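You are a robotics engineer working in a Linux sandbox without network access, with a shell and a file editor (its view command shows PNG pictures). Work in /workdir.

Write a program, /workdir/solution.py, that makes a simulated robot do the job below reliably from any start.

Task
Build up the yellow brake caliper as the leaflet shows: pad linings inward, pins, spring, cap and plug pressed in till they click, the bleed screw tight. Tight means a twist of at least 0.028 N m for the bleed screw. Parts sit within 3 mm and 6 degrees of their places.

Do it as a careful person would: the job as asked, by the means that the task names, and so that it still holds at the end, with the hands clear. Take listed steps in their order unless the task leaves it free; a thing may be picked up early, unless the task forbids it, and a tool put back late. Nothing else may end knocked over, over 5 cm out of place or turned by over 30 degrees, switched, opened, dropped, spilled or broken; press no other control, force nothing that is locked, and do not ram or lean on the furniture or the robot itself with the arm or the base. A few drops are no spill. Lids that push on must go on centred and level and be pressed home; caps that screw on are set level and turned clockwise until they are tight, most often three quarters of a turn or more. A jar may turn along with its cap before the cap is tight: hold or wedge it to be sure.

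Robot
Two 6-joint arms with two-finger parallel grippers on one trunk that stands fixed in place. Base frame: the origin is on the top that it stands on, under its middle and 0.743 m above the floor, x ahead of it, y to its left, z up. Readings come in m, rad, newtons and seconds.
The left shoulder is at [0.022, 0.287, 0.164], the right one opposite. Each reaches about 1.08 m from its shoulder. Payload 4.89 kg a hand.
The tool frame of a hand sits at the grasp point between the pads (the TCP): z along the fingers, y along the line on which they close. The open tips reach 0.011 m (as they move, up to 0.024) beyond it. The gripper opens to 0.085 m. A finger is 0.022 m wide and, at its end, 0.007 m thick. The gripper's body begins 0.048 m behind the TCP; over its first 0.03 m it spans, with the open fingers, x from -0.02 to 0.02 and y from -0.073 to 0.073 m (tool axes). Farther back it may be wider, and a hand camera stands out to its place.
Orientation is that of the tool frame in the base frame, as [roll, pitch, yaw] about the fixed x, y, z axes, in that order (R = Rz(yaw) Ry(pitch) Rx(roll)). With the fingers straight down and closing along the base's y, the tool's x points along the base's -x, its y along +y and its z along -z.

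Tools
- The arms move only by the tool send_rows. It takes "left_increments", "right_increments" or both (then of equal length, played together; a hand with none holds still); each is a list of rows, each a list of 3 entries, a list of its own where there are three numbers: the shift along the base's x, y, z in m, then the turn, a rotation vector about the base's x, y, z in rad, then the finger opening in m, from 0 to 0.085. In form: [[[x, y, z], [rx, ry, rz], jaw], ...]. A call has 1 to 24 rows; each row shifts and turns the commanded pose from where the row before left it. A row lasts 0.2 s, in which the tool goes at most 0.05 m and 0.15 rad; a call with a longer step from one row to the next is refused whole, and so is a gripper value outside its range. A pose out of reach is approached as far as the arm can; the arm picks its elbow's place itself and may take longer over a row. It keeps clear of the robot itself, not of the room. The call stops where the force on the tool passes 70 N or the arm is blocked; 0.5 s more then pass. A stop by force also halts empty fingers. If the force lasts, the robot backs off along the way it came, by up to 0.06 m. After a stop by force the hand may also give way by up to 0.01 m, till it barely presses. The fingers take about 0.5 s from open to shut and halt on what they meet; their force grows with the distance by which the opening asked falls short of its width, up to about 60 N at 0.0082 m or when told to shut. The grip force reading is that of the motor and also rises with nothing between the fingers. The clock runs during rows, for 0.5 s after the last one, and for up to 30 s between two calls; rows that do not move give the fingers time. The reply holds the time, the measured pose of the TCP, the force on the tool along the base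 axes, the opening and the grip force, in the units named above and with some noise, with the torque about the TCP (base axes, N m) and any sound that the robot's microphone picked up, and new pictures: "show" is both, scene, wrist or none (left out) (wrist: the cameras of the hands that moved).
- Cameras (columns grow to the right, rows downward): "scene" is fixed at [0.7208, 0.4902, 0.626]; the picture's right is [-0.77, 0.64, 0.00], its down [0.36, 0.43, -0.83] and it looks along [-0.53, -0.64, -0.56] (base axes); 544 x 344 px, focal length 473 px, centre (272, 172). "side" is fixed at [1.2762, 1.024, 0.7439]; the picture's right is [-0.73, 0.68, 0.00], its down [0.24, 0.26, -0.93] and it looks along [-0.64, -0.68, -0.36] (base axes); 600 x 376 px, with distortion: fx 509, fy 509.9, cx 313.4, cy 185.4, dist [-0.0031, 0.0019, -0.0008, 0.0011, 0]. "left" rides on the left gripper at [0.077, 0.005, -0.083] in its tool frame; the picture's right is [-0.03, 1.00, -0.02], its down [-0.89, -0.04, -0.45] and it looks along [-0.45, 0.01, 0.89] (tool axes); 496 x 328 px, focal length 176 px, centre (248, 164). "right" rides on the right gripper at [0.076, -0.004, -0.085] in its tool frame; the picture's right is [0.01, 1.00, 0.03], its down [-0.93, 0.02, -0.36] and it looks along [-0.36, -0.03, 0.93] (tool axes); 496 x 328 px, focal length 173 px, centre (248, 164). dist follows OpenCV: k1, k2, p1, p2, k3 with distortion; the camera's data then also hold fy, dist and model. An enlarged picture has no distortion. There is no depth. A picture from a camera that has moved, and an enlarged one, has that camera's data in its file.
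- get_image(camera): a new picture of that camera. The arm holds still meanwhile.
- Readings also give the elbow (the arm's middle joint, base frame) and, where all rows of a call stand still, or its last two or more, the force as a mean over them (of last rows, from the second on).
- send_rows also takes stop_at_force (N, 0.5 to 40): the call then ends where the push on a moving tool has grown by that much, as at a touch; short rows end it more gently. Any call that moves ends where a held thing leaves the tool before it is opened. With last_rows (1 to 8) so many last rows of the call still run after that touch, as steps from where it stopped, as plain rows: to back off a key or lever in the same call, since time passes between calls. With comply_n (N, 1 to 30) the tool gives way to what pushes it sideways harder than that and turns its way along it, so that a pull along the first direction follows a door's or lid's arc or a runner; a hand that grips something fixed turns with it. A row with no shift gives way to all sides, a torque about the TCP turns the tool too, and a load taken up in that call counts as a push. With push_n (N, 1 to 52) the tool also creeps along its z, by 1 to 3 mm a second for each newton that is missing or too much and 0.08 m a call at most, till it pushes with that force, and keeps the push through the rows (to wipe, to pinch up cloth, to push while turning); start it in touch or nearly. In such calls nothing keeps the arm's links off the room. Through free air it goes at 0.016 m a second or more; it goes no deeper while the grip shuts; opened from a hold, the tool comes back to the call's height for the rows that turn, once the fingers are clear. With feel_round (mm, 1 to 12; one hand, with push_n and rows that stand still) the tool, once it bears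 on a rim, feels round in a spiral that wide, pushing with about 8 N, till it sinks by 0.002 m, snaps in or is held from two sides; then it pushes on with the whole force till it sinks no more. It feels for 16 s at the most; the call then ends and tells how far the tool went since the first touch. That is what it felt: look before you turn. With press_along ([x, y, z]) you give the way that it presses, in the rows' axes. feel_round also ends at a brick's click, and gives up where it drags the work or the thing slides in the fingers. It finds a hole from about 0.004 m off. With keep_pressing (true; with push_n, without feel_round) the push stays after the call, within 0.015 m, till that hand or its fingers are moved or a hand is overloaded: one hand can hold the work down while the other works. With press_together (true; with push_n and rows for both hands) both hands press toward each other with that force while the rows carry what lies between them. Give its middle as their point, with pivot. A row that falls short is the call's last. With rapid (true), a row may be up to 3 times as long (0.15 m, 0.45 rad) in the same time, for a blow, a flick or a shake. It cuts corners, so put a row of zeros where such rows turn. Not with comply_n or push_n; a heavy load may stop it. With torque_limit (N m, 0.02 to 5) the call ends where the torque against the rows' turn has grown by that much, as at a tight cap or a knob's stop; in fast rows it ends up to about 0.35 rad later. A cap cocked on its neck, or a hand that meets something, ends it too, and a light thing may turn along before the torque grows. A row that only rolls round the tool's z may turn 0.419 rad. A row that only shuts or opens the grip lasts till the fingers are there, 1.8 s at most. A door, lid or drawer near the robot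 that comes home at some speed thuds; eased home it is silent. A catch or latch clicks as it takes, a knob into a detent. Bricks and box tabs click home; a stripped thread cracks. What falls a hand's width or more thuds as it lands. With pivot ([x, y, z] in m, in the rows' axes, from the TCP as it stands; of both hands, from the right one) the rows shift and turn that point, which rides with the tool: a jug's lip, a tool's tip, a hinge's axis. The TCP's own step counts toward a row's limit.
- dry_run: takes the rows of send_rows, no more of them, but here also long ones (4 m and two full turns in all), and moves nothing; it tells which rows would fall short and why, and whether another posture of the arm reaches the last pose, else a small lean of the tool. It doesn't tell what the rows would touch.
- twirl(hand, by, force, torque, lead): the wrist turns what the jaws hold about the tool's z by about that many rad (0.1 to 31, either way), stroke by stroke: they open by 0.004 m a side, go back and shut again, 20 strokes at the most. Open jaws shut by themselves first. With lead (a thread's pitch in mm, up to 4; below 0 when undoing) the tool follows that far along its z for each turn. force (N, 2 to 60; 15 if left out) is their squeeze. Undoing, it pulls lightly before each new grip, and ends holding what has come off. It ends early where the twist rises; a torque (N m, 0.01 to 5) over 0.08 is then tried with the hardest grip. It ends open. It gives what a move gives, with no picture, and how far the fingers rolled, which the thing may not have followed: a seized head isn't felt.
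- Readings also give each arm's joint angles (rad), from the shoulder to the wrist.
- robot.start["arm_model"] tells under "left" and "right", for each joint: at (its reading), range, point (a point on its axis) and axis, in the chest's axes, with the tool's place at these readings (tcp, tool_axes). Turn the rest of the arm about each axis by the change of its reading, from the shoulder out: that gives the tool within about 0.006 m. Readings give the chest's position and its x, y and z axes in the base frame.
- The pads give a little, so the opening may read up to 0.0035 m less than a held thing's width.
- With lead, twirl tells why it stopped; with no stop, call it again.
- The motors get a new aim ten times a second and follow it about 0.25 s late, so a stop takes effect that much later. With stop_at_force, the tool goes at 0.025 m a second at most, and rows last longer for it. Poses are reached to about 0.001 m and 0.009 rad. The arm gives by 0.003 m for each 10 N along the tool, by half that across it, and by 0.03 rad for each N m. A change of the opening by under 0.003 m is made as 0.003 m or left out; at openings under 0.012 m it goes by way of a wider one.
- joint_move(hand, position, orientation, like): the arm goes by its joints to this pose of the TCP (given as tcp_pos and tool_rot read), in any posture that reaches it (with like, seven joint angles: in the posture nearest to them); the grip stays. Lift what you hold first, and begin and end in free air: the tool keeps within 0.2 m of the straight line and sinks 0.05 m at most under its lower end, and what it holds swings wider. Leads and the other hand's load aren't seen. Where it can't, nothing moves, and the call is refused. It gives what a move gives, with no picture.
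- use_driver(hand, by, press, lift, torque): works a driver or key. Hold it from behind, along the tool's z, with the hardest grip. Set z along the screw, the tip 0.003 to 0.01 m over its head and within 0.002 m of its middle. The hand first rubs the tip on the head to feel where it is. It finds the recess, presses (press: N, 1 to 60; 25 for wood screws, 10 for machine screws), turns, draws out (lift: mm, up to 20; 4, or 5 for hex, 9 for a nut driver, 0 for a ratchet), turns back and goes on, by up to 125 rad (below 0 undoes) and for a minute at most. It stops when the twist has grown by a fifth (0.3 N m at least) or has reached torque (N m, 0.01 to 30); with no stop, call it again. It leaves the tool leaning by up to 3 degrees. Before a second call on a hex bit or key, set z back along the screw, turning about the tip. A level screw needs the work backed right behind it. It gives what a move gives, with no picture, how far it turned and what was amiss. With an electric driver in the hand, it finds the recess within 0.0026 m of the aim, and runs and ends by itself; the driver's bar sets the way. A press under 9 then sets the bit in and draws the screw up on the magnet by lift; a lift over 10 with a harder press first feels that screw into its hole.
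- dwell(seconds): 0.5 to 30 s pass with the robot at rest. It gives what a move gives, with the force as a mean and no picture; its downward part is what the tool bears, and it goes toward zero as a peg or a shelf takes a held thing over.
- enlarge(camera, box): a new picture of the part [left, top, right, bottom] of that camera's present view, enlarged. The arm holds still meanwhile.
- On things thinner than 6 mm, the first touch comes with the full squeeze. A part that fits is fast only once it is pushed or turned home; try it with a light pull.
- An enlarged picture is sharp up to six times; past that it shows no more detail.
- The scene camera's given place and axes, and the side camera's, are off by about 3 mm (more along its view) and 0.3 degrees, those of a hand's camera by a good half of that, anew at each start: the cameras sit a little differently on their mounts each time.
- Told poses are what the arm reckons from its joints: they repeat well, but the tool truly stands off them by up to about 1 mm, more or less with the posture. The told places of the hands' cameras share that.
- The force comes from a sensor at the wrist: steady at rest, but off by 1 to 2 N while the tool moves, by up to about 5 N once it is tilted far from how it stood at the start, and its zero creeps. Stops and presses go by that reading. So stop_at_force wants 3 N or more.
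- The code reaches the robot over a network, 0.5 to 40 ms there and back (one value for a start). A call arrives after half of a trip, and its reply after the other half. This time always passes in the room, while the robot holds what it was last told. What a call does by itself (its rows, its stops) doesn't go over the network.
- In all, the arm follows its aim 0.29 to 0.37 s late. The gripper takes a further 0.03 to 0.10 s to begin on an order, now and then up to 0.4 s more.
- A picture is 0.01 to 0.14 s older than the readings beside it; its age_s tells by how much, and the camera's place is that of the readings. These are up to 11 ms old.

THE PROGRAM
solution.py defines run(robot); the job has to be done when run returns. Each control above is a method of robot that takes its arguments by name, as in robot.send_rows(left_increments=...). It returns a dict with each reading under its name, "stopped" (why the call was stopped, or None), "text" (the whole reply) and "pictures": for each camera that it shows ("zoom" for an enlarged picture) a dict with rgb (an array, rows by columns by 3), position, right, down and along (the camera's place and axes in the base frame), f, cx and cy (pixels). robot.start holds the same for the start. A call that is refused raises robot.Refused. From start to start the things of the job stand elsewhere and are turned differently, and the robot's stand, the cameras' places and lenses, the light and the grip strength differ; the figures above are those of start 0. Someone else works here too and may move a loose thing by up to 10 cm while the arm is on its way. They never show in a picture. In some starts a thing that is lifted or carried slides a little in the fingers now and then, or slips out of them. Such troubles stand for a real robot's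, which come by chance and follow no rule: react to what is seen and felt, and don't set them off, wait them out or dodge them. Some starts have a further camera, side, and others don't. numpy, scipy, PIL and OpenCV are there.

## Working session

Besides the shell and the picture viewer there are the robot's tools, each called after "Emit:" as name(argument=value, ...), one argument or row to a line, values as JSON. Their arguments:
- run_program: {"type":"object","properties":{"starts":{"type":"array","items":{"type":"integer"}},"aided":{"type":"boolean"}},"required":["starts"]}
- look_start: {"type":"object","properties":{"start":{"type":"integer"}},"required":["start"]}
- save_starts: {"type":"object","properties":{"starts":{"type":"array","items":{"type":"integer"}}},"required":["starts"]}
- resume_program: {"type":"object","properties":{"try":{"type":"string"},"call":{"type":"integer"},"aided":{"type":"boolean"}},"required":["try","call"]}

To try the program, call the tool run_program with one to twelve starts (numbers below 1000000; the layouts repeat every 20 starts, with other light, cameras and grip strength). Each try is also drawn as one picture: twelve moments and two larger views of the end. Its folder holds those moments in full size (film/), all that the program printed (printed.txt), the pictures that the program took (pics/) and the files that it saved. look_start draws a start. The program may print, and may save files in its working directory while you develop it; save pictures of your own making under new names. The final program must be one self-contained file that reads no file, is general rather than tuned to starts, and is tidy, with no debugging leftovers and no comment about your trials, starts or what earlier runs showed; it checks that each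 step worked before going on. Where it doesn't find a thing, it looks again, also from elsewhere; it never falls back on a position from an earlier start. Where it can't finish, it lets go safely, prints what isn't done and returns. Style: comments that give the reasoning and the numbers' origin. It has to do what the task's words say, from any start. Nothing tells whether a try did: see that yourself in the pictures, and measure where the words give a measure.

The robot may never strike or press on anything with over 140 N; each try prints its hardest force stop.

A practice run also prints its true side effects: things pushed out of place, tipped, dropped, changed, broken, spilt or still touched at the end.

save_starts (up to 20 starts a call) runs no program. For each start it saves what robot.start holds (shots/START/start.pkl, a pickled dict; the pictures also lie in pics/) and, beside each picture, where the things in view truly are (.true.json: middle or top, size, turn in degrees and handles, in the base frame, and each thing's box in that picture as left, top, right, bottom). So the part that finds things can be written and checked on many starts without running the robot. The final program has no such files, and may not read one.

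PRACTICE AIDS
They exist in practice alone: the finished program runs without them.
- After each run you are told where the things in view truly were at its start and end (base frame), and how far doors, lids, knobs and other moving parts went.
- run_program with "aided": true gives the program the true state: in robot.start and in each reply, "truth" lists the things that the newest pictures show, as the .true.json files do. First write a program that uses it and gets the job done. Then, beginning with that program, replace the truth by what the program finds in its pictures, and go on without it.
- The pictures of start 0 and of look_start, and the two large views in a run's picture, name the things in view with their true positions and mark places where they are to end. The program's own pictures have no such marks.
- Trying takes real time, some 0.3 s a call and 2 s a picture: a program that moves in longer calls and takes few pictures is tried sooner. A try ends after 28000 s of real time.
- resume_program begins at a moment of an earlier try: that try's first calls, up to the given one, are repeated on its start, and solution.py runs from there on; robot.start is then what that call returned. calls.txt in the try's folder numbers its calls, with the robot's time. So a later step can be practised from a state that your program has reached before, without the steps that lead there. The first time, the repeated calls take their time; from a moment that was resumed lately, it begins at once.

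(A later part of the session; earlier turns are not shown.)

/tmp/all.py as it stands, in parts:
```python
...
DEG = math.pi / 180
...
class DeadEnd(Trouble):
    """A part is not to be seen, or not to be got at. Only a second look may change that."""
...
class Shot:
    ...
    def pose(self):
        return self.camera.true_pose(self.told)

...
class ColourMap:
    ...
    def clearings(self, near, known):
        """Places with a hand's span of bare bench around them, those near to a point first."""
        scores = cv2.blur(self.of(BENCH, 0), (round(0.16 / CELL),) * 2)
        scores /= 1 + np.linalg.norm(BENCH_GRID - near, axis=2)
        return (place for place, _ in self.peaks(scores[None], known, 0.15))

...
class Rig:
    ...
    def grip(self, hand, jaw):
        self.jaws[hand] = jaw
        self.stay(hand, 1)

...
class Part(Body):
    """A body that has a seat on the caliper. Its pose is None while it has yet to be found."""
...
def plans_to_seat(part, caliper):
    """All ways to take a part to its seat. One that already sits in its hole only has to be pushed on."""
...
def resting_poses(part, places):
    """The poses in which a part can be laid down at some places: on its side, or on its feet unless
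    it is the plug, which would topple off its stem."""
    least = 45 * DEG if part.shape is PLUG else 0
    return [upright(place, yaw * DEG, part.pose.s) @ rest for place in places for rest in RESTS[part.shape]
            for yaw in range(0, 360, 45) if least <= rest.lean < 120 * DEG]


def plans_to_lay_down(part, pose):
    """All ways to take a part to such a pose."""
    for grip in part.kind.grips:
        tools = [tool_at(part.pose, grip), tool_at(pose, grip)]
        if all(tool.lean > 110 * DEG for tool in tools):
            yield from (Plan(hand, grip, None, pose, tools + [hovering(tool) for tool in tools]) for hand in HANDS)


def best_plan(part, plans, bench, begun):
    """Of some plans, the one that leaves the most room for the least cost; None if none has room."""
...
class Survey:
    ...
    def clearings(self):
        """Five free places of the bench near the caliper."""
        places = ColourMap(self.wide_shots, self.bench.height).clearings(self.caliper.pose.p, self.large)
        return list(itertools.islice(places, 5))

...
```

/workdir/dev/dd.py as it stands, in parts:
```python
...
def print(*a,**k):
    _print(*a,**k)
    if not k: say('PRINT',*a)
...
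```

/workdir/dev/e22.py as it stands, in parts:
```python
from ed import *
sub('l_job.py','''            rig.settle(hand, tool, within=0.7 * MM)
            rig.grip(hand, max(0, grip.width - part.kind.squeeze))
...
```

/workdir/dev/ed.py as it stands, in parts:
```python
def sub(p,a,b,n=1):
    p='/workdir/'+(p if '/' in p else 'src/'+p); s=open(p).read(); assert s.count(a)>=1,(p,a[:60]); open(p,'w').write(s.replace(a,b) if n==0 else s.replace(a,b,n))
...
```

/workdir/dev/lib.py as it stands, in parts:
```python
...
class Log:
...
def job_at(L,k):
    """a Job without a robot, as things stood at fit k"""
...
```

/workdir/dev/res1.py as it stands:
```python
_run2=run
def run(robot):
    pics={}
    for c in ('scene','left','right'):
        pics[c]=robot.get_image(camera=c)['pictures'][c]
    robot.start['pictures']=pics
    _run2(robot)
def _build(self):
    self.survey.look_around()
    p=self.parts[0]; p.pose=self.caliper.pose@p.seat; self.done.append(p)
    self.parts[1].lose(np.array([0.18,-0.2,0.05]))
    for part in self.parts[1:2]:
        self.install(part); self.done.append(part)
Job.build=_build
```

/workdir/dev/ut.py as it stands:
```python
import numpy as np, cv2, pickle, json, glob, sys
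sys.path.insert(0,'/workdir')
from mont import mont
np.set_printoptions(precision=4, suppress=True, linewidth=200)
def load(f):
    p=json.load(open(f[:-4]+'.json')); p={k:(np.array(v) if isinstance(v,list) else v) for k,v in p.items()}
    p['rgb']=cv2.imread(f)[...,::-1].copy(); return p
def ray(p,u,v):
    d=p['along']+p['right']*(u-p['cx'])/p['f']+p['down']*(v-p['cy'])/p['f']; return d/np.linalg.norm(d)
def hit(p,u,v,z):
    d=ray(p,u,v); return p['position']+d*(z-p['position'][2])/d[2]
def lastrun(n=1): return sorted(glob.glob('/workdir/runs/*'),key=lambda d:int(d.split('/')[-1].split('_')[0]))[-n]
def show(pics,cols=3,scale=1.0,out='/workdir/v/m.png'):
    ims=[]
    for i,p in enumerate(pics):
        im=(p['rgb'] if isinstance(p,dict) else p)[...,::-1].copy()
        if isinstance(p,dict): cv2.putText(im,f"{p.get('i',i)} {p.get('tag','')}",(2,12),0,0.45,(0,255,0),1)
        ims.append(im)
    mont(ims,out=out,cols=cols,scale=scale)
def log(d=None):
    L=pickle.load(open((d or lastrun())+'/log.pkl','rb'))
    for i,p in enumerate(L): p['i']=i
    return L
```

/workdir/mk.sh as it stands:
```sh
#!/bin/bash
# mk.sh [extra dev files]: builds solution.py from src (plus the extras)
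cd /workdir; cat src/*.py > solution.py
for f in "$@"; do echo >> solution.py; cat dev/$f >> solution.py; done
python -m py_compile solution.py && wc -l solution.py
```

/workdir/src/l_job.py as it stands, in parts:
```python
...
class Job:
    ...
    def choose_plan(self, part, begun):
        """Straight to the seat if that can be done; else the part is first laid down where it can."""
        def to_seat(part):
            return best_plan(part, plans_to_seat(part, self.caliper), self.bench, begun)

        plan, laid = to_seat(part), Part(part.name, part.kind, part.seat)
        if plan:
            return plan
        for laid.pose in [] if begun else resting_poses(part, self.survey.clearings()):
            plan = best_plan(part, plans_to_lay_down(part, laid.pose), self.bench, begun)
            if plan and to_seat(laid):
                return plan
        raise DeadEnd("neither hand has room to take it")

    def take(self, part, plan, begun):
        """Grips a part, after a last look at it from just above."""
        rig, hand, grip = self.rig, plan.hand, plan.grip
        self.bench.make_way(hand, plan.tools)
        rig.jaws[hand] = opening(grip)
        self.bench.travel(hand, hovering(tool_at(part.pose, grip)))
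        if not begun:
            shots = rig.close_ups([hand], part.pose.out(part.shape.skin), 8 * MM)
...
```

```bash
cd /workdir && cat src/j_parts.py && cat dev/lib.py
```

```text
# ---------------------------------------------------------------------------------------------
# The parts: how each is held, and how it goes in
# ---------------------------------------------------------------------------------------------

# tips: the fingertips' pose in the part's frame. width: the opening read when it is held there.
# cost: how much room the grip is worth less than the best one. short: how far from its seat the
# part is when the fingers are in the way and have to take it anew.
Grip = collections.namedtuple("Grip", "tips width cost short")

# nose: the point that enters first. way: where it goes, in the caliper's frame. stroke: from the
# nose entering to the seat. spins: the turns about z that leave the part as it is. squeeze: how far
# the jaws are told to shut beyond its width. bears: how far before its seat it may come to a stop
# by right, to be pressed or screwed on from there. clicks: whether it has a catch.
Kind = collections.namedtuple("Kind", "shape colour grips nose way stroke spins squeeze bears clicks")


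def at(x, y, z, yaw=0, tip=ZERO):
    """A pose from mm and degrees: first tipped by a rotation vector, then turned by yaw."""
    return Pose(MM * np.array([x, y, z]), turn(yaw * DEG * Z) @ turn(np.multiply(tip, DEG)))


def tipped(pose, hinge, tip):
    """A pose turned about a hinge's origin, by a rotation vector in degrees along the hinge's axes."""
    return hinge @ at(0, 0, 0, 0, tip) @ hinge.inverse() @ pose


# The ways that a part can lie on a level top.
RESTS = {
    PAD: [at(0, 0, PAD_HEIGHT), at(0, 36, PLATE_HALF, 0, -90 * X), at(0, -36, -LINING_Y, 0, 90 * X)],
    PIN: [at(-35, 0, 4.7, 0, 1.6 * Y)],
    SPRING: [at(0, 0, 0), at(0, 0, 10.55, 0, 90 * X), at(0, 0, SPRING_HEIGHT, 0, 180 * X)],
    SCREW: [at(0, -15, 5.3, 0, 90 * X)],
    PLUG: [at(0, -11, 6.1, 0, 102 * X), at(0, 0, 0, 0, 180 * X), at(0, 0, PLUG_LENGTH)],
    CAP: [at(0, 0, CAP_LENGTH), at(0, -7, 6.4, 0, 90 * X), at(0, 0, 0, 0, 180 * X)]}

LEANS = (0, -12, 12, -22, 22)


def grips_at(x, z, lowest, width, yaws, leans=LEANS, cost=0.0, short=0.0):
    """Grips with the fingers' middle line through a point (mm) and their lowest corner at a level.
    They may lean about the line on which they close, which takes the wrist round what is near."""
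    grips = []
    for yaw, lean in itertools.product(yaws, leans):
        sin, cos = abs(math.sin(lean * DEG)), math.cos(lean * DEG)
        depth = (z - lowest - CORNER_X * sin - CORNER_RADIUS * (1 - cos)) / cos
        line = Pose(MM * np.array([x, 0, z]), pointing_down(yaw * DEG) @ turn(lean * DEG * Y))
        grips.append(Grip(line @ Pose(depth * MM * Z), width * MM, cost + abs(lean) / 100, short * MM))
    return grips


def pin_grips():
    """By the head, best with the camera over the point. Where the hand cannot get that far back
    from the caliper, by the shank between the cradle's posts, to be fed in hand over hand. Off a
    flat top, the fingertips get just past its middle. Near its point, only to lay it elsewhere."""
    grips = [grip for x in (55, 62, 68, 74) for grip in grips_at(x, 0, -2.3, 5, (0, 180), [0], 2.0, math.inf)]
    depths = [(lean, -8) for lean in LEANS] + [(0, -2.3)]
    for yaw, (lean, lowest) in itertools.product((0, 180), depths):
        ahead = 11.5 + abs(lean) / 7  # from the fingers' middle to where they meet the washer
        cost = 0.6 * (yaw != 0) + 0.4 * (lowest != -8)
        grips += grips_at(-ahead, 0, lowest, 9.1, [yaw], [lean], cost)
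        for x, width in ((-6, 9.1), (-2, 9.1), (2, 9.1), (17, 5), (25, 5), (34, 5), (39, 5), (43, 5), (47, 5)):
            grips += grips_at(x, 0, lowest, width, [yaw], [lean], cost + 0.6 + x / 50, short=x + ahead + 1.5)
    return grips


def fallen_grips(shape, lowest, width, short, leans=(25, 35, 45, 90)):
    """For a part that lies on its side: the fingers lean far off its axis, so that leaning the hand
    over stands it up. Their corners reach along it to a level (mm), and to 1.3 mm over what it lies on."""
    grips, corners = [], box((-CORNER_X, CORNER_X), [0], [-CORNER_RADIUS])
    for rest, yaw, lean in itertools.product(RESTS[shape], (90, 270), leans):
        side, ways = round(rest.R[2, 1]), np.array([X, rest.R[2], Z])
        if side:
            axes = turn(-side * lean * DEG * X) @ pointing_down(yaw * DEG)
            levels = (0, CORNER_RADIUS + 1.3 - rest.p[2] / MM, CORNER_RADIUS + lowest)
            tips = np.linalg.solve(ways, levels - (corners @ axes.T @ ways.T).min(0))
            grips.append(Grip(Pose(tips * MM, axes), width * MM, 1.1 + abs(lean - 45) / 200, short * MM))
    return grips


def crosswise_grips():
    """For a pad that lies flat with no room at its sides: by top and foot, only to lay it elsewhere."""
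    return [grip._replace(tips=rest.inverse() @ grip.tips) for rest in RESTS[PAD][1:] for x in range(-16, 17, 8)
            for grip in grips_at(x, 7, 1.3, PAD_HEIGHT, (0, 180), (0, -22, 22), 1.3 + abs(x) / 100, math.inf)]


FULL_GRIP = 10 * MM
STROKE = 120 * DEG  # the wrist turns the screw by two flats at a time
ALL_ROUND, FLATS = range(0, 360, 30), range(0, 360, 60)
# By the back plate's top, in the middle, where the fingers pass between the caliper's lugs. One that
# has fallen across the rack is taken between the rails, to be laid elsewhere.
PAD_KIND = Kind(PAD, DRAB, grips_at(0, -8, -16, 4.7, (0, 180)) + fallen_grips(PAD, -43, 71.7, 33) +
                fallen_grips(PAD, -53, 71.7, math.inf, (45, 60, 90)) + crosswise_grips(),
                -PAD_HEIGHT * MM * Z, -Z, 70.5 * MM, [0], FULL_GRIP, 2 * MM, False)
PIN_KIND = Kind(PIN, DRAB, pin_grips(), PIN_LENGTH * MM * X, Y, PIN_LENGTH * MM, [0], FULL_GRIP, 55 * MM, True)
# By the walls of its hat, or else by its edges, so that the fingers stay clear of the pads.
SPRING_KIND = Kind(SPRING, STEEL, grips_at(0, 20, 12.5, 17.3, (90, 270)) +
                   grips_at(0, 20, 14, 21.1, (0, 180), cost=0.3) + fallen_grips(SPRING, 12.5, 17.3, 3),
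                   ZERO, -Z, 10 * MM, [0, 180], FULL_GRIP, 5 * MM, True)
# By two flats of its hexagon, and upright, as the wrist has to turn it.
SCREW_KIND = Kind(SCREW, BRASS, grips_at(0, -14, -17.3, 10.5, FLATS, [0]) + fallen_grips(SCREW, -23, 11.5, 6),
                  -SCREW_LENGTH * MM * Z, -Z, 10.1 * MM, FLATS, 5 * MM, 7.5 * MM, False)
# By its knob. Upside down, it is taken by its stem and laid on its side first; so is the cap.
PLUG_KIND = Kind(PLUG, RED, grips_at(0, -5, -9.5, 12.4, ALL_ROUND) +
                 fallen_grips(PLUG, -11, 12.4, 2, (25, 35, 90)) + fallen_grips(PLUG, -31.5, 8.4, 40, [141]),
                 -PLUG_LENGTH * MM * Z, -Z, 9 * MM, ALL_ROUND, FULL_GRIP, 5 * MM, True)
# The cap is hollow rubber: a full grip flattens it to 7 mm.
CAP_KIND = Kind(CAP, BLACK, grips_at(0, -5, -9, 12.8, ALL_ROUND) +
                fallen_grips(CAP, -13.5, 12.8, 3) + fallen_grips(CAP, -20, 12.8, 40, [135]),
                -CAP_LENGTH * MM * Z, -Z, 11 * MM, ALL_ROUND, 6 * MM, 6 * MM, True)

# Where the parts are laid out: the holder, the places in it, and how far from them they may sit.
HOLES = ((24, 42.7), (71.75, 42.7))
HOMES = {
    PAD: (RACK, [at(x, slot * RACK_SLOT_Y + side * 4.77, RACK_FLOOR + PAD_HEIGHT, 90 - 90 * side)
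                 for slot in (-1, 1) for side in (-1, 1) for x in range(-28, 29, 7)], 0.002),
    PIN: (BLOCK, [at(x, side * CRADLE_Y + y, CRADLE_Z, 90 * side)
                  for x in CRADLE_XS for side in (-1, 1) for y in range(-12, 13, 4)], 0.002),
    SCREW: (BLOCK, [at(x, y, 38.6, yaw) for x, y in HOLES for yaw in (0, 20, 40)], 0.005),
    PLUG: (BLOCK, [at(x, y, 32.1) for x, y in HOLES], 0.005),
    CAP: (BLOCK, [], 0)}

# seat: the part's place in the caliper's frame, turned the way that suits the hand. rest: instead of
# that, the pose in which it is to be laid down. tools: the tool's poses that need room.
Plan = collections.namedtuple("Plan", "hand grip seat rest tools")


class Part(Body):
    """A body that has a seat on the caliper. Its pose is None while it has yet to be found."""

    def __init__(self, name, kind, seat):
        super().__init__(kind.shape, None)
        self.name, self.kind, self.seat = name, kind, seat
        self.fast = False   # whether it has clicked, or been screwed tight
        self.traces = []    # the places where it was last known to be, the latest first
        self.failures = []  # the plans that came to nothing
        self.barred = []    # those of them that were out of reach, as it lies now

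    @property
    def colour(self):
        """The colour to look for. The spring shines only while it stands as it was laid out."""
        return None if self.shape is SPRING and self.traces else self.kind.colour

    def lose(self, place):
        self.pose, self.hand, self.traces, self.barred = None, None, [place] + self.traces, []

    def trust(self, body):
        """How much a match counts: less where the part has turned out not to be."""
        return 0.85 ** sum(norm(body.pose.p - place) < 0.02 for place in self.traces[1:] if body.pose)


def tool_at(pose, grip):
    """The tool's pose when it holds a part that is at this pose."""
    tips = pose @ grip.tips
    return Pose(tips.p - finger_reach(grip.width) * tips.R[:, 2], tips.R)


def opening(grip):
    """The jaws' opening on the way to a grip and away from it: 5 mm to spare on each side."""
    return grip.width + 10 * MM


def hovering(tool):
    """The pose from which the camera takes its last look at a part, with the fingers clear of it."""
    return tool @ Pose(-0.05 * Z)


# A part sets out with its nose so far before the hole. Before that it is measured so far higher up,
# where it is clear of the caliper even if it has slid in the fingers.
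STAND_OFF, OVER_SEAT = 3 * MM, 16 * MM


# Turns in the caliper's frame that swing a pin's head up or aside, the smallest first.
SLANTS = sorted(box(range(-12, 1), [0], range(-20, 21)), key=norm)


def on_way(part, seat, caliper, back):
    """A part's pose so far before its seat. Where the mast stands close before the caliper, a pin
    enters aslant, by as little as takes its head past; its lug, 13 mm deep, has play for that."""
    pose = caliper.pose @ seat.shifted(-back * part.kind.way)
    if part.shape is not PIN:
        return pose
    hinge = Pose(pose.out(min(back + 6.5 * MM, PIN_LENGTH) * X), caliper.pose.R)
    slanted = (tipped(pose, hinge, slant) for slant in SLANTS)
    return next((pin for pin in slanted if MAST_STEM.clearance(pin.out(PIN.patch.skin)) > 1.5 * MM), pose)


def short_of_seat(part, pose, caliper):
    """How far a part's nose is from where it belongs: back along its way, and to the side."""
    off = caliper.pose.into(pose.out(part.kind.nose)) - part.seat.out(part.kind.nose)
    back = -off @ part.kind.way
    return back, norm(off + back * part.kind.way)


def is_begun(part, pose, caliper):
    """Whether a part at this pose sits in its hole, if not all the way."""
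    back, aside = short_of_seat(part, pose, caliper)
    return back < part.kind.stroke - MM and aside < 6 * MM


def plans_to_seat(part, caliper):
    """All ways to take a part to its seat. One that already sits in its hole only has to be pushed on."""
    kind, begun, back = part.kind, is_begun(part, part.pose, caliper), short_of_seat(part, part.pose, caliper)[0]
    grips = [grip for grip in kind.grips if grip.short <= (max(0, back - 10 * MM) if begun else kind.stroke)]
    before = functools.cache(lambda seat, by: on_way(part, seat, caliper, by))
    for grip, seat in itertools.product(grips, spun(part.seat, kind.spins)):
        if begun and norm(turn_between(part.pose.R, caliper.pose.R @ seat.R)) > 0.6:
            continue
        tools = [tool_at(part.pose, grip), tool_at(before(seat, grip.short), grip)]
        tools += [hovering(tool) for tool in tools]
        if not begun:
            tools += [tool_at(before(seat, kind.stroke + STAND_OFF), grip).shifted(up * Z) for up in (0, OVER_SEAT)]
        if part.shape is SCREW and not grip.short:
            tools += [tools[1] @ upright(ZERO, share * STROKE) for share in (0.25, 0.5, 0.75, 1, 1.25)]
        yield from (Plan(hand, grip, seat, None, tools) for hand in HANDS)


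def resting_poses(part, places):
    """The poses in which a part can be laid down at some places: on its side, or on its feet unless
    it is the plug, which would topple off its stem."""
    least = 45 * DEG if part.shape is PLUG else 0
    return [upright(place, yaw * DEG, part.pose.s) @ rest for place in places for rest in RESTS[part.shape]
            for yaw in range(0, 360, 45) if least <= rest.lean < 120 * DEG]


def plans_to_lay_down(part, pose):
    """All ways to take a part to such a pose."""
    for grip in part.kind.grips:
        tools = [tool_at(part.pose, grip), tool_at(pose, grip)]
        if all(tool.lean > 110 * DEG for tool in tools):
            yield from (Plan(hand, grip, None, pose, tools + [hovering(tool) for tool in tools]) for hand in HANDS)


def best_plan(part, plans, bench, begun):
    """Of some plans, the one that leaves the most room for the least cost; None if none has room."""
    rooms, known, ranked = {hand: bench.room(hand, but=part, alone=True) for hand in HANDS}, {}, []

    def rating(hand, tool, grip):
        key = (hand, *tool.p.round(3), *tool.R.round(2).flat, grip.width)
        if key not in known:
            posture = Posture(hand, tool)
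            known[key] = rooms[hand].around(posture, opening(grip), ROOM_AT_WORK), posture.roll, posture.bend
        return known[key]

    for plan in plans:
        hand, grip = plan.hand, plan.grip
        if any(barred.hand == hand and barred.grip is grip for barred in part.barred):
            continue
        if any(rating(hand, tool, grip)[0] <= 0 for tool in plan.tools):
            continue
        spare, rolls, bends = zip(*(rating(hand, tool, grip) for tool in plan.tools))
        if not begun:
            spare += (rooms[hand].for_jaws(plan.tools[0], opening(grip), grip.width),)
        cost = grip.cost + 0.1 * (hand != bench.busy) + 0.02 * (np.ptp(rolls) + np.abs(rolls).max())
        cost += 3 * max(0, max(bends) - 2.6)  # a sharply bent elbow brings the forearm up against the robot
        cost += sum(0.08 * (failed.hand == hand) + 0.05 * (failed.grip is grip) for failed in part.failures)
        ranked.append((min(spare), cost, plan))
    parking, best_worth, best = functools.cache(bench.parking), -math.inf, None
    for room, cost, plan in sorted(ranked, key=lambda entry: entry[1] - entry[0]):
        if room > 0 and room - cost > best_worth:
            room = min(room, parking(plan.hand)(plan.tools)[0])
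            if room > 0 and room - cost > best_worth:
                best_worth, best = room - cost, plan
    return best


from ut import *
import os
src=''.join(open(f'/workdir/src/{f}').read() for f in sorted(os.listdir('/workdir/src')) if f.endswith('.py'))
exec(compile(src,'/tmp/all.py','exec')); open('/tmp/all.py','w').write(src)
A=np.array
def around(s):
    L=pickle.load(open(f'/workdir/data/around{s}.pkl','rb'))
    st=pickle.load(open(f'/workdir/shots/{s}/start.pkl','rb'))
    for c,p in st['pictures'].items(): L.append({**p,'cam':c,'tag':'start','read':st})
    cams={p['cam']:Camera(p['cam'],p) for p in L if p['tag']=='full'}
    S=[]
    for p in L:
        c=p['cam']; r=p['read']
        sh=Shot(cams[c],p,r)
        sh.tag=p['tag']; sh.read=r; S.append(sh)
    T={}
    for p in L:
        for t in p.get('truth') or []: T[(t['name'],tuple(t['centre']))]=t
    for f in glob.glob(f'/workdir/shots/{s}/pics/*.true.json'):
        for t in json.load(open(f))['things']: T[(t['name'],tuple(t['centre']))]=t
    return S,list(T.values())
def crop(sh,pt,half,out=400,bodies=(),txt=''):
    c=sh.project(A(pt,float)); r=half*sh.f/sh.pose.into(pt)[2]; k=out/2/r
    M=A([[k,0,out/2-k*c[0]],[0,k,out/2-k*c[1]]])
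    im=cv2.warpAffine(sh.rgb,M,(out,out),flags=cv2.INTER_CUBIC).clip(0,255).astype(np.uint8)
    for b in bodies:
        for u,v in outline(b,sh,bodies,3/k)[1]*k+M[:,2]:
            if 0<=u<out-1 and 0<=v<out-1: im[int(round(v)),int(round(u))]=(0,255,0)
    cv2.putText(im,txt,(2,out-6),0,0.45,(255,0,255),1)
    return im
def best(S,pt,n=3,b=30):
    pt=A(pt,float); o=sorted([s for s in S if s.inside(s.project(pt),b)],key=lambda s:-s.f/norm(s.pose.p-pt)); R={}
    for s in o: R.setdefault(s.camera.name,s)
    return list(R.values())[:n]
class Log:
    def __init__(s,d):
        if not d.startswith('/'): d=sorted(glob.glob(f'/workdir/runs/*{d}'))[-1]
        s.d=d; s.S,s.F=pickle.load(open(d+'/log.pkl','rb')); s.cams={}
    def pic(s,n):
        p=dict(s.S[n]); p['rgb']=cv2.imread(s.d+'/'+p['rgb']) if isinstance(p['rgb'],str) else cv2.imdecode(p['rgb'],1); return p
    def shot(s,n,pose=None):
        p=s.pic(n); sh=Shot(Camera(p['cam'],p),p,p['read']); sh.n=n
        if pose is None:
            near=[(abs(m-n),m,c) for f in s.F for m,c in zip(f['shots'],f['cams']) if s.S[m]['cam']==p['cam']]
            if near:
                _,m,c=min(near[::-1],key=lambda x:x[0]); q=s.S[m]
                sh.told=sh.told@(Pose(q['position'],np.column_stack([q['right'],q['down'],q['along']])).inverse()@Pose(*c))
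        else: sh.told=Pose(*pose)
        return sh
    def fit(s,k):
        f=s.F[k]; G=globals()
        return Body(G[f['shape']],Pose(*f['pose']),f['hand']),[s.shot(n,c) for n,c in zip(f['shots'],f['cams'])],[Body(G[n],Pose(*p),h) for n,p,h in f['others'] if n]
    def view(s,k,out=400,half=None,ov=True):
        b,shots,o=s.fit(k); R=[]
        for sh in shots:
            pt=b.pose_in(sh).out(b.shape.middle); h=half or b.shape.radius*1.3+0.006
            im=crop(sh,pt,h,out,(),f'#{k} {sh.camera.name}{sh.n} m{s.F[k]["match"]:.2f}')
            c=sh.project(pt); kk=out/2/(h*sh.f/sh.pose.into(pt)[2])
            for u,v in (outline(b,sh,o,5/kk)[1]-c)*kk+out/2:
                if ov and 1<=u<out-1 and 1<=v<out-1: im[int(round(v)),int(round(u))]=(0,255,0)
            R.append(im)
        return R
class FakeRig:
    def __init__(s,read): s.readings=read; s.jaws={h:0.02 for h in HANDS}
    def tool(s,h): return tool_pose(s.readings,h)
def bench_at(L,k):
    """Bench as it stood at fit k"""
    b,shots,o=L.fit(k); B=Bench(FakeRig(L.S[L.F[k]['shots'][0]]['read'])); B.things=o
    cal=[t for t in o+[b] if t.shape is CALIPER][0]; B.height,B.size=cal.pose.p[2],cal.pose.s
    return B,cal,b
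def job_at(L,k):
    """a Job without a robot, as things stood at fit k"""
    B,cal,b=bench_at(L,k); R=type('R',(),{})
    global Rig; real=Rig; fake=B.rig; fake.first_shots=[]; Rig=lambda r:fake; J=Job(None); Rig=real
    J.bench.height,J.bench.size=B.height,B.size
    for t in B.things:
        u=next((u for u in J.bench.things[::-1] if u.shape is t.shape and not u.pose),None)
        if u: u.pose=t.pose
    J.survey.wide_shots=[L.shot(n) for n in range(9) if L.S[n]['cam']!='side' and L.S[n]['f']<600]
    J.survey.calibrated=set(HANDS)
    part=next((p for p in J.parts if p.shape is b.shape and not p.pose),None)
    return J,part,b
```

```bash
cd /workdir && cat src/k_survey.py
```

```text
# ---------------------------------------------------------------------------------------------
# Finding the things
# ---------------------------------------------------------------------------------------------

WORK_RADIUS = 0.6  # the job's things stand round the caliper; what is further off is another's

# A place where a loose part may lie. promise: how well its outline fits there. points: the foot of
# the camera's ray to it. reach: how far from there it may be. ground: the colour of what it would
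# lie on. ways: for each way that it can lie, its poses all round.
Site = collections.namedtuple("Site", "promise points reach ground ways")


class Survey:
    """Finds the things on the bench and keeps their places up to date."""

    def __init__(self, bench, parts):
        self.bench, self.rig, self.parts = bench, bench.rig, parts
        self.caliper, self.leaflet, self.block, self.rack = self.large = [
            Body(shape, None) for shape in (CALIPER, LEAFLET, BLOCK, RACK)]
        bench.things = self.large + parts
        self.wide_shots = [shot for shot in self.rig.first_shots if shot.camera.name != "side"]
        self.caliper_shots = []
        self.calibrated = set()

    def look_around(self):
        """Finds the large things. Till then the arms only draw back, rise and roll."""
        wanted = ((self.caliper, YELLOW), (self.leaflet, PAPER), (self.block, WOOD), (self.rack, WOOD))
        for furthest, height, rolls in ((0.45, 0.5, (-1.5, -2.85)), (0.35, 0.62, (-2.2, 0)), (0.27, 0.42, (-1, -2))):
            for roll in rolls:
                for hand in HANDS:
                    swing, reach, _, _ = bearings(hand, self.wide_shots[0].tools[hand])
                    goal = held_out(hand, swing, np.clip(reach - 0.04, 0.22, furthest), height, roll)
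                    self.rig.move(hand, *swung(hand, self.rig.tool(hand), goal))
                self.wide_shots += [self.rig.shot(hand) for hand in HANDS]
            self.wide_shots.append(self.rig.shot("scene"))
            if all(thing.pose or self.find_upright(thing, colour) for thing, colour in wanted):
                return
        raise Trouble("the caliper, the leaflet, the block and the rack were not all found")

    def candidates(self, shape, colour, count):
        """Poses on the bench where the colours suggest such a thing."""
        places = ColourMap(self.wide_shots, self.bench.height).places(
            shape, colour, self.bench.size, [thing for thing in self.large if thing.pose])
        return itertools.islice((pose for pose in itertools.islice(places, 40) if self.is_near(pose.p)), count)

    def is_near(self, place):
        return not on_a_foot(place) and (not self.caliper.pose or norm(place - self.caliper.pose.p) < WORK_RADIUS)

    def find_upright(self, thing, colour):
        """Tries the likely places of a thing with close-ups from all cameras, where they stand."""
        shape, others, found = thing.shape, self.bench.others(thing), []
        # The caliper tells the bench's height and the size; only the leaflet has a size of its own.
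        doubts = doubt(0.01, 0.004 if shape is CALIPER else 0.001, 0, 0.1, 0.04 * (shape in (CALIPER, LEAFLET)))
        for guess in self.candidates(shape, colour, 5):
            if thing is self.leaflet:
                shots = self.wide_shots[-8:]
                poses = [pose for size in (0.95, 1, 1.06)
                         for pose in spun(Pose(guess.p, guess.R, size), range(-12, 13, 4))]
            else:
                shots = self.rig.close_ups(self.rig.cameras, guess.out(shape.skin[::20]), 0.05, others)
                poses = spun(guess, np.arange(0, 180, 7.5))
            body = match_among(shape, poses, shots, 0.02 + shape.radius / 8, doubts, others)
            right_way_round(body, shots, doubts, others)
            if thing is self.caliper:
                calibrated_fit(body, shots + self.wide_shots, doubts, others)
            found.append((body, shots))
            if body.match > (LIKELY if thing is self.caliper else SURE):
                break
        best, shots = max(found, key=lambda entry: entry[0].match, default=(thing, []))
        if best.match < LIKELY:
            return False
        thing.pose = best.pose
        if thing is self.caliper:
            self.bench.height, self.bench.size, self.caliper_shots = thing.pose.p[2], thing.pose.s, shots
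            balance(thing, shots, others)
            right_way_round(thing, shots, doubts, others)
        if thing is self.rack:
            self.sort_out(thing, shots)  # the pads stand tall enough to be in an arm's way
        return True

    def calibrate(self, hand):
        """Looks at the caliper from three sides and at the hand's own fingers. That gives the true
        seat of its camera, and the caliper's place and size to about half a millimetre."""
        bench, rig, caliper = self.bench, self.rig, self.caliper
        if hand in self.calibrated:
            return
        # A sideways step gives the depth, a half turn the camera's own offset.
        poses = [pose for roll, aside in ((-1.5, 0.09), (-1.5, -0.09), (1.5, 0.09))
                 for pose in sorted(bench.viewpoints(hand, caliper.pose.p, aside),
                                    key=lambda pose: abs(Posture(hand, pose).roll - roll) + 10 * pose.p[2])[:1]]
        bench.make_way(hand, poses)
        rig.grip(hand, WIDE_OPEN)
        shots = []
        for pose in poses:
            bench.travel(hand, pose)
            shots += rig.close_ups([hand], caliper.pose.out(CALIPER.skin[::20]), 5 * MM)
        pads = box((-0.011, 0.011), (-0.05, 0.05), (-0.027, 0.011))
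        shots += rig.close_ups([hand], rig.tool(hand).out(pads), 4 * MM)
        doubts = doubt(0.01, 0.01, 0.001, 0.05, 0.03)
        self.caliper_shots += shots
        calibrated_fit(caliper, self.caliper_shots, doubts, bench.others(caliper))
        # The arm's told pose is off by up to 1 mm, and by another amount in each of the postures.
        if judge(caliper, shots, bench.others(), slack=1.2 * MM) < LIKELY:
            raise Trouble("the caliper does not show clearly from close by")
        self.calibrated.add(hand)
        balance(caliper, shots, bench.others(caliper))
        rise = caliper.pose.p[2] - bench.height
        bench.height, bench.size = caliper.pose.p[2], caliper.pose.s
        for thing in bench.others(caliper, self.leaflet):
            thing.pose = Pose(thing.pose.p + rise * Z, thing.pose.R, bench.size)

    def sort_out(self, holder, shots):
        """Looks in a holder's places for those of its parts that have yet to be seen."""
        for part in self.parts:
            shape, homes, play = HOMES.get(part.shape, (None,) * 3)
            if shape is not holder.shape or part.pose:
                continue
            if homes:
                poses = [holder.pose @ home for home in homes]
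                enough = SURE if part.traces else 0.3 if part.shape is PAD else LIKELY
                points = np.vstack([pose.out(part.shape.patch.corners) for pose in poses])
                closer = self.rig.close_ups([shot.camera.name for shot in shots], points, play)
                body = self.best_of(part, poses, play, closer or shots)
                # One that has fallen beside its place lies lower than it seems to.
                is_home = body.pose and min(norm(body.pose.p - pose.p) for pose in poses) < play + 4 * MM
                body.match *= part.trust(body) if is_home else 0
            else:
                body, enough = self.spot(part, shots[0]), PLAIN
            part.pose = body.pose if body.match >= enough else None

    def best_of(self, part, poses, reach, shots):
        """The best match for a part so far round some poses."""
        others, doubts = self.bench.others(part), doubt(3 * MM, 0.4 * MM, 0.003, 0.1)
        body = match_among(part.shape, poses, shots, reach, doubts, others, part.colour)
        if body.pose:
            body.match *= self.colour_weight(part, body, shots)
        return body

    def colour_weight(self, part, body, shots):
        """A match for a part counts for half where its colour does not show."""
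        if not part.colour:
            return 1
        if part.shape is PAD and part.traces and any(wrong_face(body, shot) for shot in shots):
            return 0.5
        return min(1, 0.5 + 1.7 * max(tint(body, shot, part.colour, self.bench.others(part)) for shot in shots))

    def confirm(self, part, shots):
        """Whether a part still lies where it was seen, give or take a few mm; measures it anew."""
        poses = spun(part.pose, (-20, 0, 20) if part.shape is SCREW else (0,))
        body = max((self.best_of(part, poses, reach, shots) for reach in (0, 5 * MM)), key=lambda body: body.match)
        if body.match >= LIKELY:
            part.pose = body.pose
        return body.match >= LIKELY

    def sites(self, part, shot):
        """Whatever has a part's colour and breadth in a picture from above, the plainest first. A
        long part that has fallen is better told by edges that belong to nothing else."""
        bench, shape = self.bench, part.shape
        scale, is_long = shot.scale(shot.at_height(shot.size / 2, bench.height)), shape.radius > 0.03
        if is_long and part.traces:
            sign, pixels = shape, strays(shot, shape.radius * scale)
        else:
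            breadth = math.sqrt(np.sort(np.ptp(shape.patch.corners, axis=0))[:2].prod())
            sign, pixels = shape.patch, blobs(shot, part.kind.colour, breadth * scale)
        for pixel in pixels:
            ray = shot.at_height(pixel, bench.height + np.arange(0.25, 110, 0.5) * MM)
            free = ray[shot.shows(ray, self.large)]
            if not len(free) or not shot.shows(ray[8:9], [self.leaflet])[0] or not self.is_near(free[0]):
                continue
            stands = spun(upright(free[0], 0, bench.size), range(0, 360, 6 if is_long else 15))
            ways = [[pose.shifted(shot.at_height(pixel, middle[2]) - middle) for stand in stands
                     for pose in [stand @ rest] for middle in [pose.out(sign.middle)]] for rest in RESTS[shape]]
            for promise, _ in sweep(shape, sum(ways, []), [shot], sign.radius, bench.others(part), part.colour)[:1]:
                yield Site(promise, free[:20], sign.radius, BENCH if len(free) == len(ray) else WOOD, ways)

    def spot(self, part, shot):
        """Looks closely at the most promising sites for a part. Returns the best match."""
        others, best, waiting = self.bench.others(part), Body(part.shape, None), []
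        sites = self.sites(part, unexplained(shot, others))
        for count in (2, 4, 0) if part.traces and part.shape.radius > 0.03 else (3, 5, 20, 0, 0):
            waiting = sorted([*waiting, *itertools.islice(sites, count)], key=lambda site: site.promise)
            if not waiting or best.match > PLAIN:
                break
            site = waiting.pop()
            for close in self.rig.close_ups([shot.camera.name], site.points, 2 * part.shape.radius):
                close = unexplained(close, others)
                for poses in site.ways:
                    body = self.best_of(part, poses, site.reach, [close])
                    if body.match > best.match:
                        body.match = plainness(body, close, [site.ground], others) * part.trust(body)
                    best = max(best, body, key=lambda body: body.match)
        return self.as_fallen(part, best.pose, shot.pose.p) if part.traces and best.match > 0.15 else best

    def as_fallen(self, part, pose, eye):
        """A part that has fallen may lie aslant on anything. Looks at it from both sides, and fits
        it freely from round the level pose that it seemed to have from the eye."""
        shape, middle, shots = part.shape, pose.out(part.shape.middle), []
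        for side in (-1, 1):
            self.bench.go_over(middle + side * 0.05 * np.cross(pose.R[:, 0], Z))
            shots += self.rig.close_ups([self.bench.busy], pose.out(shape.skin), 0.025)
            self.calibrate(self.bench.busy)
        level, others = Body(shape, pose), self.bench.others(part)
        if len(shots) < 2:
            return level
        shots = [unexplained(shot, others) for shot in shots]
        axes = upright(middle, pose.yaw)
        tilted = [Body(shape, tipped(pose, axes, tip).shifted(nearer * MM * unit(eye - middle)))
                  for tip in box((-50, -25, 0, 25, 50), (-15, 0, 15), [0]) for nearer in (-3, 5, 13)
                  if shape is not PIN or not tip[0]]
        free = max(tilted, key=lambda body: fit(body, shots, doubt(5 * MM, 5 * MM, 0.2, 0.2), [6 * MM, *NEAR], others))
        fit(level, shots, doubt(3 * MM, 0.7 * MM, 0.003, 0.1), NEAR, others)
        best = level if level.match > free.match - 0.08 else free
        best.match *= self.colour_weight(part, best, shots)
        best.match = max(plainness(best, shot, [BENCH, WOOD], others) for shot in shots) * part.trust(best)
        return best

    def in_hole(self, part, shots, likely=()):
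        """The best match for a part that sits in the caliper, at a likely pose or anywhere along its
        way in: the fingers may have slid along it, and a click takes it in by itself."""
        backs = np.arange(0, part.kind.stroke, 5 * MM)
        return self.settled(part, [*likely, *(on_way(part, part.seat, self.caliper, back) for back in backs)], shots)

    def settled(self, part, poses, shots):
        """Fits a part that sits in its hole, from several first poses; the first is the likeliest.
        The hole holds it sideways but lets it tilt: a pin that is half out droops by some 4 degrees,
        till its point is in the far pad."""
        kind, caliper = part.kind, self.caliper.pose
        mouth = Pose(caliper.out(part.seat.out(kind.nose) - (kind.stroke - 6 * MM) * kind.way), caliper.R)
        play = 2 * MM if part.shape in (PAD, SPRING) else 0.3 * MM
        spin = 0.1 if part.shape is SCREW else 0.02
        turns, bodies = {PIN: [ZERO, 4 * X], SCREW: [ZERO, -20 * Z, 20 * Z]}.get(part.shape, [ZERO]), []
        for pose, by in itertools.product(poses, turns):
            loose = 0.2 if part.shape is PIN and short_of_seat(part, pose, self.caliper)[0] < 18 * MM else 1
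            doubts = np.array([*np.maximum(play, 3 * MM * np.abs(kind.way)), 0.04 * loose, 0.04 * loose, spin, 0])
            body = Body(part.shape, tipped(pose, mouth, loose * by))
            bodies.append(body)
            fit(body, shots, doubts, NEAR, self.bench.others(part), hinge=mouth)
            if part.shape in (PLUG, CAP):  # the bare boss and screw have much the same outlines
                body.match *= self.colour_weight(part, body, shots)
        # A pose that is mostly hidden matches too easily, so the number of edge points counts as well.
        # The likeliest is ahead by what chance can make of so few points.
        return max(bodies, key=lambda body: body.match + 0.15 * math.log1p(body.points) +
                   (body in bodies[:len(turns)]) * max(0.04, 1 / math.sqrt(20 + body.points)))

    def follow(self, holder, shots):
        """Measures a holder again, as someone may have moved it along with what is on it."""
        before, others = holder.pose, self.bench.others(holder)
        riders = [part for part in others if part in self.parts and
                  np.all(np.abs(before.into(part.pose.p)[:2]) < holder.shape.corners.max(0)[:2])]
        doubts, near = doubt(5 * MM, 0.3 * MM, 0, 0.05), Body(holder.shape, before)
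        if fit(near, shots, doubts, NEAR, others) < LIKELY and near.points > 100:
            near = match_among(holder.shape, spun(before, range(-40, 41, 5)), shots, 0.11, doubts, self.large[:2])
        if near.match > LIKELY and near.points > 100:
            holder.pose = near.pose
            for part in riders:
                part.pose = holder.pose @ before.inverse() @ part.pose

    def places_for(self, part):
        """Where to look: where it last was, in its holder, where its colour shows, round the caliper."""
        yield from part.traces[:2]
        yield from (holder.pose.p for holder in self.large if holder.shape is HOMES.get(part.shape, [None])[0])
        yield from (place + 0.13 * way for place in part.traces[:1] for way in (X, -X, Y, -Y))
        self.wide_shots += [self.rig.shot(name) for name in (*HANDS, "scene")]
        since_moved = self.wide_shots[-3:] if part.traces else self.wide_shots
        specks = ColourMap(since_moved, self.bench.height).specks(part.kind.colour, self.large)
        yield from itertools.islice(filter(self.is_near, itertools.islice(specks, 20)), 3)
        yield from (self.caliper.pose.out((x, y, 0)) for x in (-0.2, 0.2, 0, -0.4, 0.4) for y in (0.12, -0.08))

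    def find(self, part):
        """Looks for a part from above, place after place, till it is sure or has looked everywhere."""
        seen, found = [], [Body(part.shape, None)]
        for place in self.places_for(part):
            place = place * (1, 1, 0) + self.bench.height * Z
            under_leaflet = LEAFLET.clearance(self.leaflet.pose.into([place])) < 0.01
            if under_leaflet or any(norm(place - other) < 0.04 for other in seen):
                continue
            seen.append(place)
            for shot in self.bench.look_at(place, 0.12):
                for holder in (self.block, self.rack):
                    if norm(holder.pose.p - place) < 0.2:
                        self.follow(holder, [shot])
                        self.sort_out(holder, [shot])
                if part.pose:
                    return
                if part.traces and norm(self.caliper.pose.p - place) < 0.12:
                    seated = (self.caliper.pose @ part.seat).out(part.shape.skin)
                    found.append(self.in_hole(part, self.close_look(shot.camera.name, seated, part.kind.stroke)))
                if found[-1].match < PLAIN:
                    found.append(self.spot(part, shot))
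            # Two fair matches at one place count for as much as a plain one.
            fair = [body.pose.p for body in found if body.match > (LIKELY + SURE) / 2]
            if found[-1].match > PLAIN or any(norm(a - b) < 3 * MM for a, b in itertools.combinations(fair, 2)):
                break
        best = max(found, key=lambda body: body.match)
        if best.match < LIKELY:
            raise DeadEnd("it was not found")
        part.pose = best.pose

    def tell_ends(self, cap):
        """Settles which way round the cap lies. Its ends have the same outline, but the open one is
        half as bright in the middle as on its rim, or less; the closed one is even."""
        shots = self.rig.close_ups([self.bench.busy], cap.pose.out(CAP.skin), 8 * MM)
        if not shots or abs(unit(cap.pose.into(shots[0].pose.p))[2]) < 0.45:
            self.bench.look_at(cap.pose.out(0.16 * Z), 0.05)
            shots = self.rig.close_ups([self.bench.busy], cap.pose.out(CAP.skin), 8 * MM)
        if shots and self.confirm(cap, shots):
            shot, top_shows = shots[0], cap.pose.into(shots[0].pose.p)[2] > 0
            end = ZERO if top_shows else -CAP_LENGTH * Z
            rings = (cap.pose.out(MM * circle(end, 2, radius)) for radius in (2.4, 5.2))
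            middle, rim = (np.median(sample(shot.smooth(0.7)[0], shot.project(ring))) for ring in rings)
            if (middle < 0.7 * rim) == top_shows:
                cap.pose = cap.pose @ at(0, 0, -CAP_LENGTH, 0, 180 * Y)

    def clearings(self):
        """Five free places of the bench near the caliper."""
        places = ColourMap(self.wide_shots, self.bench.height).clearings(self.caliper.pose.p, self.large)
        return list(itertools.islice(places, 5))

    def close_look(self, hand, points, margin=0.025):
        """Close-ups near the caliper, from the hand and the fixed cameras. An arm's told pose is off
        by up to 1 mm, so the caliper is measured anew by its camera, and the others are tied to that."""
        caliper, fixed = self.caliper, [name for name in self.rig.cameras if name not in HANDS]
        covers = [thing for thing in self.bench.things if thing.pose and thing is not caliper]
        shots = self.rig.close_ups([hand], points, max(margin, 0.025))
        if hand in self.calibrated:
            fit(caliper, shots, doubt(0.7 * MM, 0.1 * MM, 0, 0.001), FINE, covers)
        for shot in self.rig.close_ups(fixed, points, max(margin, 0.025), [self.leaflet]):
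            gauge = Body(CALIPER, caliper.pose)
            if fit(gauge, [shot], doubt(1.5 * MM, 1.5 * MM), NEAR[1:], covers) > LIKELY:
                shot.told = shot.told.shifted(caliper.pose.p - gauge.pose.p)
                shots.append(shot)
        return shots
```

```bash
cd /workdir/dev && cat > t410c.py <<'EOF'
from lib import *
import time
L=Log('067_start410')
k=112
J,part,b=job_at(L,k)
# the seated pad is the back one; the fallen one is the front one
J.parts[0].pose=J.parts[1].pose; part=J.parts[1]; part.pose=b.pose
print(part.name, part.pose.p, J.caliper.pose.p, J.caliper.pose.yaw/DEG)
C=J.survey.clearings(); print([c.round(3).tolist() for c in C])
laid=Part(part.name,part.kind,part.seat)
for c in C:
  t=time.time(); row=[]
  for laid.pose in resting_poses(part,[c]):
    plan=best_plan(part,plans_to_lay_down(part,laid.pose),J.bench,False)
    seat=best_plan(laid,plans_to_seat(laid,J.caliper),J.bench,False)
    row.append(('L' if plan else '.')+('S' if seat else '.'))
  print(c.round(2),' '.join(row),round(time.time()-t))
EOF
time python t410c.py
```

```text
front pad [ 0.1682 -0.1894 -0.0044] [ 0.1382 -0.0494 -0.0061] 89.83227112952218
[[0.03, 0.132, -0.006], [-0.036, -0.162, -0.006], [0.246, -0.348, -0.006], [-0.126, -0.282, -0.006], [0.24, 0.36, -0.006]]
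[ 0.03  0.13 -0.01] .S .S .S .S .S .S .S .S L. L. L. L. L. L. L. L. .. .S .S .S .S .S .S .S 10
[-0.04 -0.16 -0.01] .S .S .S .S .S .S .S .S L. L. L. L. L. L. L. L. .S .S .S .S .. .S .S .S 9
[ 0.25 -0.35 -0.01] .S .S .S .S .S .S .S .S L. L. L. L. L. L. L. L. .S .S .S .S .S .S .S .S 9
[-0.13 -0.28 -0.01] .S .S .S .S .S .S .S .S L. L. L. L. L. L. .. .. .. .. .S .S .. .. .. .. 7
[ 0.24  0.36 -0.01] .S .S .S .S .S .S .S .S L. L. L. L. L. L. L. L. .S .S .S .S .S .S .S .S 9
real	0m46.585s
user	0m46.890s
sys	0m0.048s
```

```bash
cd /workdir/dev && cat > e1.py <<'EOF'
from ed import *
sub('l_job.py','''        """Straight to the seat if that can be done; else the part is first laid down where it can."""
        def to_seat(part):
            return best_plan(part, plans_to_seat(part, self.caliper), self.bench, begun)

        plan, laid = to_seat(part), Part(part.name, part.kind, part.seat)
        if plan:
            return plan
        for laid.pose in [] if begun else resting_poses(part, self.survey.clearings()):
            plan = best_plan(part, plans_to_lay_down(part, laid.pose), self.bench, begun)
            if plan and to_seat(laid):
                return plan
        raise DeadEnd("neither hand has room to take it")
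''','''        """Straight to the seat if that can be done; else the part is first laid down where it can.
        From a cramped spot that may take two stops: one to get it out, and one to turn it over."""
        def first_step(part, *stops):
            if not stops:
                return best_plan(part, plans_to_seat(part, self.caliper), self.bench, begun)
            laid = Part(part.name, part.kind, part.seat)
            for laid.pose in resting_poses(part, stops[0]):
                step = best_plan(part, plans_to_lay_down(part, laid.pose), self.bench, begun)
                if step and first_step(laid, *stops[1:]):
                    return step
            return None

        plan = first_step(part)
        if not plan and not begun:
            places = self.survey.clearings()
            plan = first_step(part, places) or first_step(part, places[:2], places[:2])
        if not plan:
            raise DeadEnd("neither hand has room to take it")
        return plan
''')
EOF
python e1.py && cat > t410d.py <<'EOF'
from lib import *
import time
L=Log('067_start410')
J,part,b=job_at(L,112)
J.parts[0].pose=J.parts[1].pose; part=J.parts[1]; part.pose=b.pose
for i in range(4):
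    t=time.time(); p=J.choose_plan(part,False)
    print(p.hand,p.grip.width,p.grip.short,p.rest and (p.rest.p,p.rest.lean/DEG),time.time()-t)
    if not p.rest: break
    part.pose=p.rest
EOF
python t410d.py; cd .. && ./mk.sh debug.py res1.py
```

```text
right 0.0716 inf (array([ 0.005 ,  0.157 , -0.0038]), 90.0) 35.054415702819824
right 0.0717 inf (array([0.03  , 0.132 , 0.0641]), 0.0) 1.0109705924987793
right 0.0047 0.0 None 0.4486243724822998
2464 solution.py
```

Emit:
resume_program(
  try="065_start410",
  call=90,
)

```text
start 410: the program ran to its end; ended at 389 s after 190 calls; force stops 0; side effects: none; picture: runs/068_start410/film.png
truly, at the start (base frame, m): caliper pad middle [0.147, -0.28, 0.041], turned 44.0 degrees; caliper pad middle [0.101, -0.232, 0.041], turned 44.0 degrees; pad pin middle [0.219, 0.097, 0.024], turned 101.0 degrees; pad pin middle [0.21, 0.143, 0.024], turned 101.0 degrees; pad spring middle [0.006, -0.292, 0.006], turned 113.0 degrees; bleed screw middle [0.154, 0.179, 0.016], turned 146.0 degrees; dust cap middle [0.21, 0.207, 0.019], turned -165.0 degrees; inlet plug middle [0.145, 0.225, 0.014], turned 65.0 degrees
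truly, at the end (base frame, m): caliper pad middle [0.156, -0.049, 0.06], turned -91.0 degrees; caliper pad middle [0.119, -0.049, 0.06], turned 90.0 degrees; pad pin middle [0.219, 0.097, 0.024], turned 101.0 degrees; pad pin middle [0.21, 0.143, 0.024], turned 101.0 degrees; pad spring middle [0.006, -0.292, 0.006], turned 113.0 degrees; bleed screw middle [0.154, 0.179, 0.016], turned 146.0 degrees; dust cap middle [0.21, 0.207, 0.019], turned -165.0 degrees; inlet plug middle [0.145, 0.225, 0.014], turned 65.0 degrees
real 316 s, cpu 124, 55 pictures, 204 MB
```

```bash
cd /workdir && cat runs/068_start410/printed.txt | tail -20; python dev/lint.py; awk 'length>120' src/*.py; ./mk.sh; cp solution.py dev/final069.txt; rm -rf src_bak10; cp -r src src_bak13
```

```text
real 316 s, cpu 124, 55 pictures, 204 MB
undefined []
unused [] []
2383 solution.py
```

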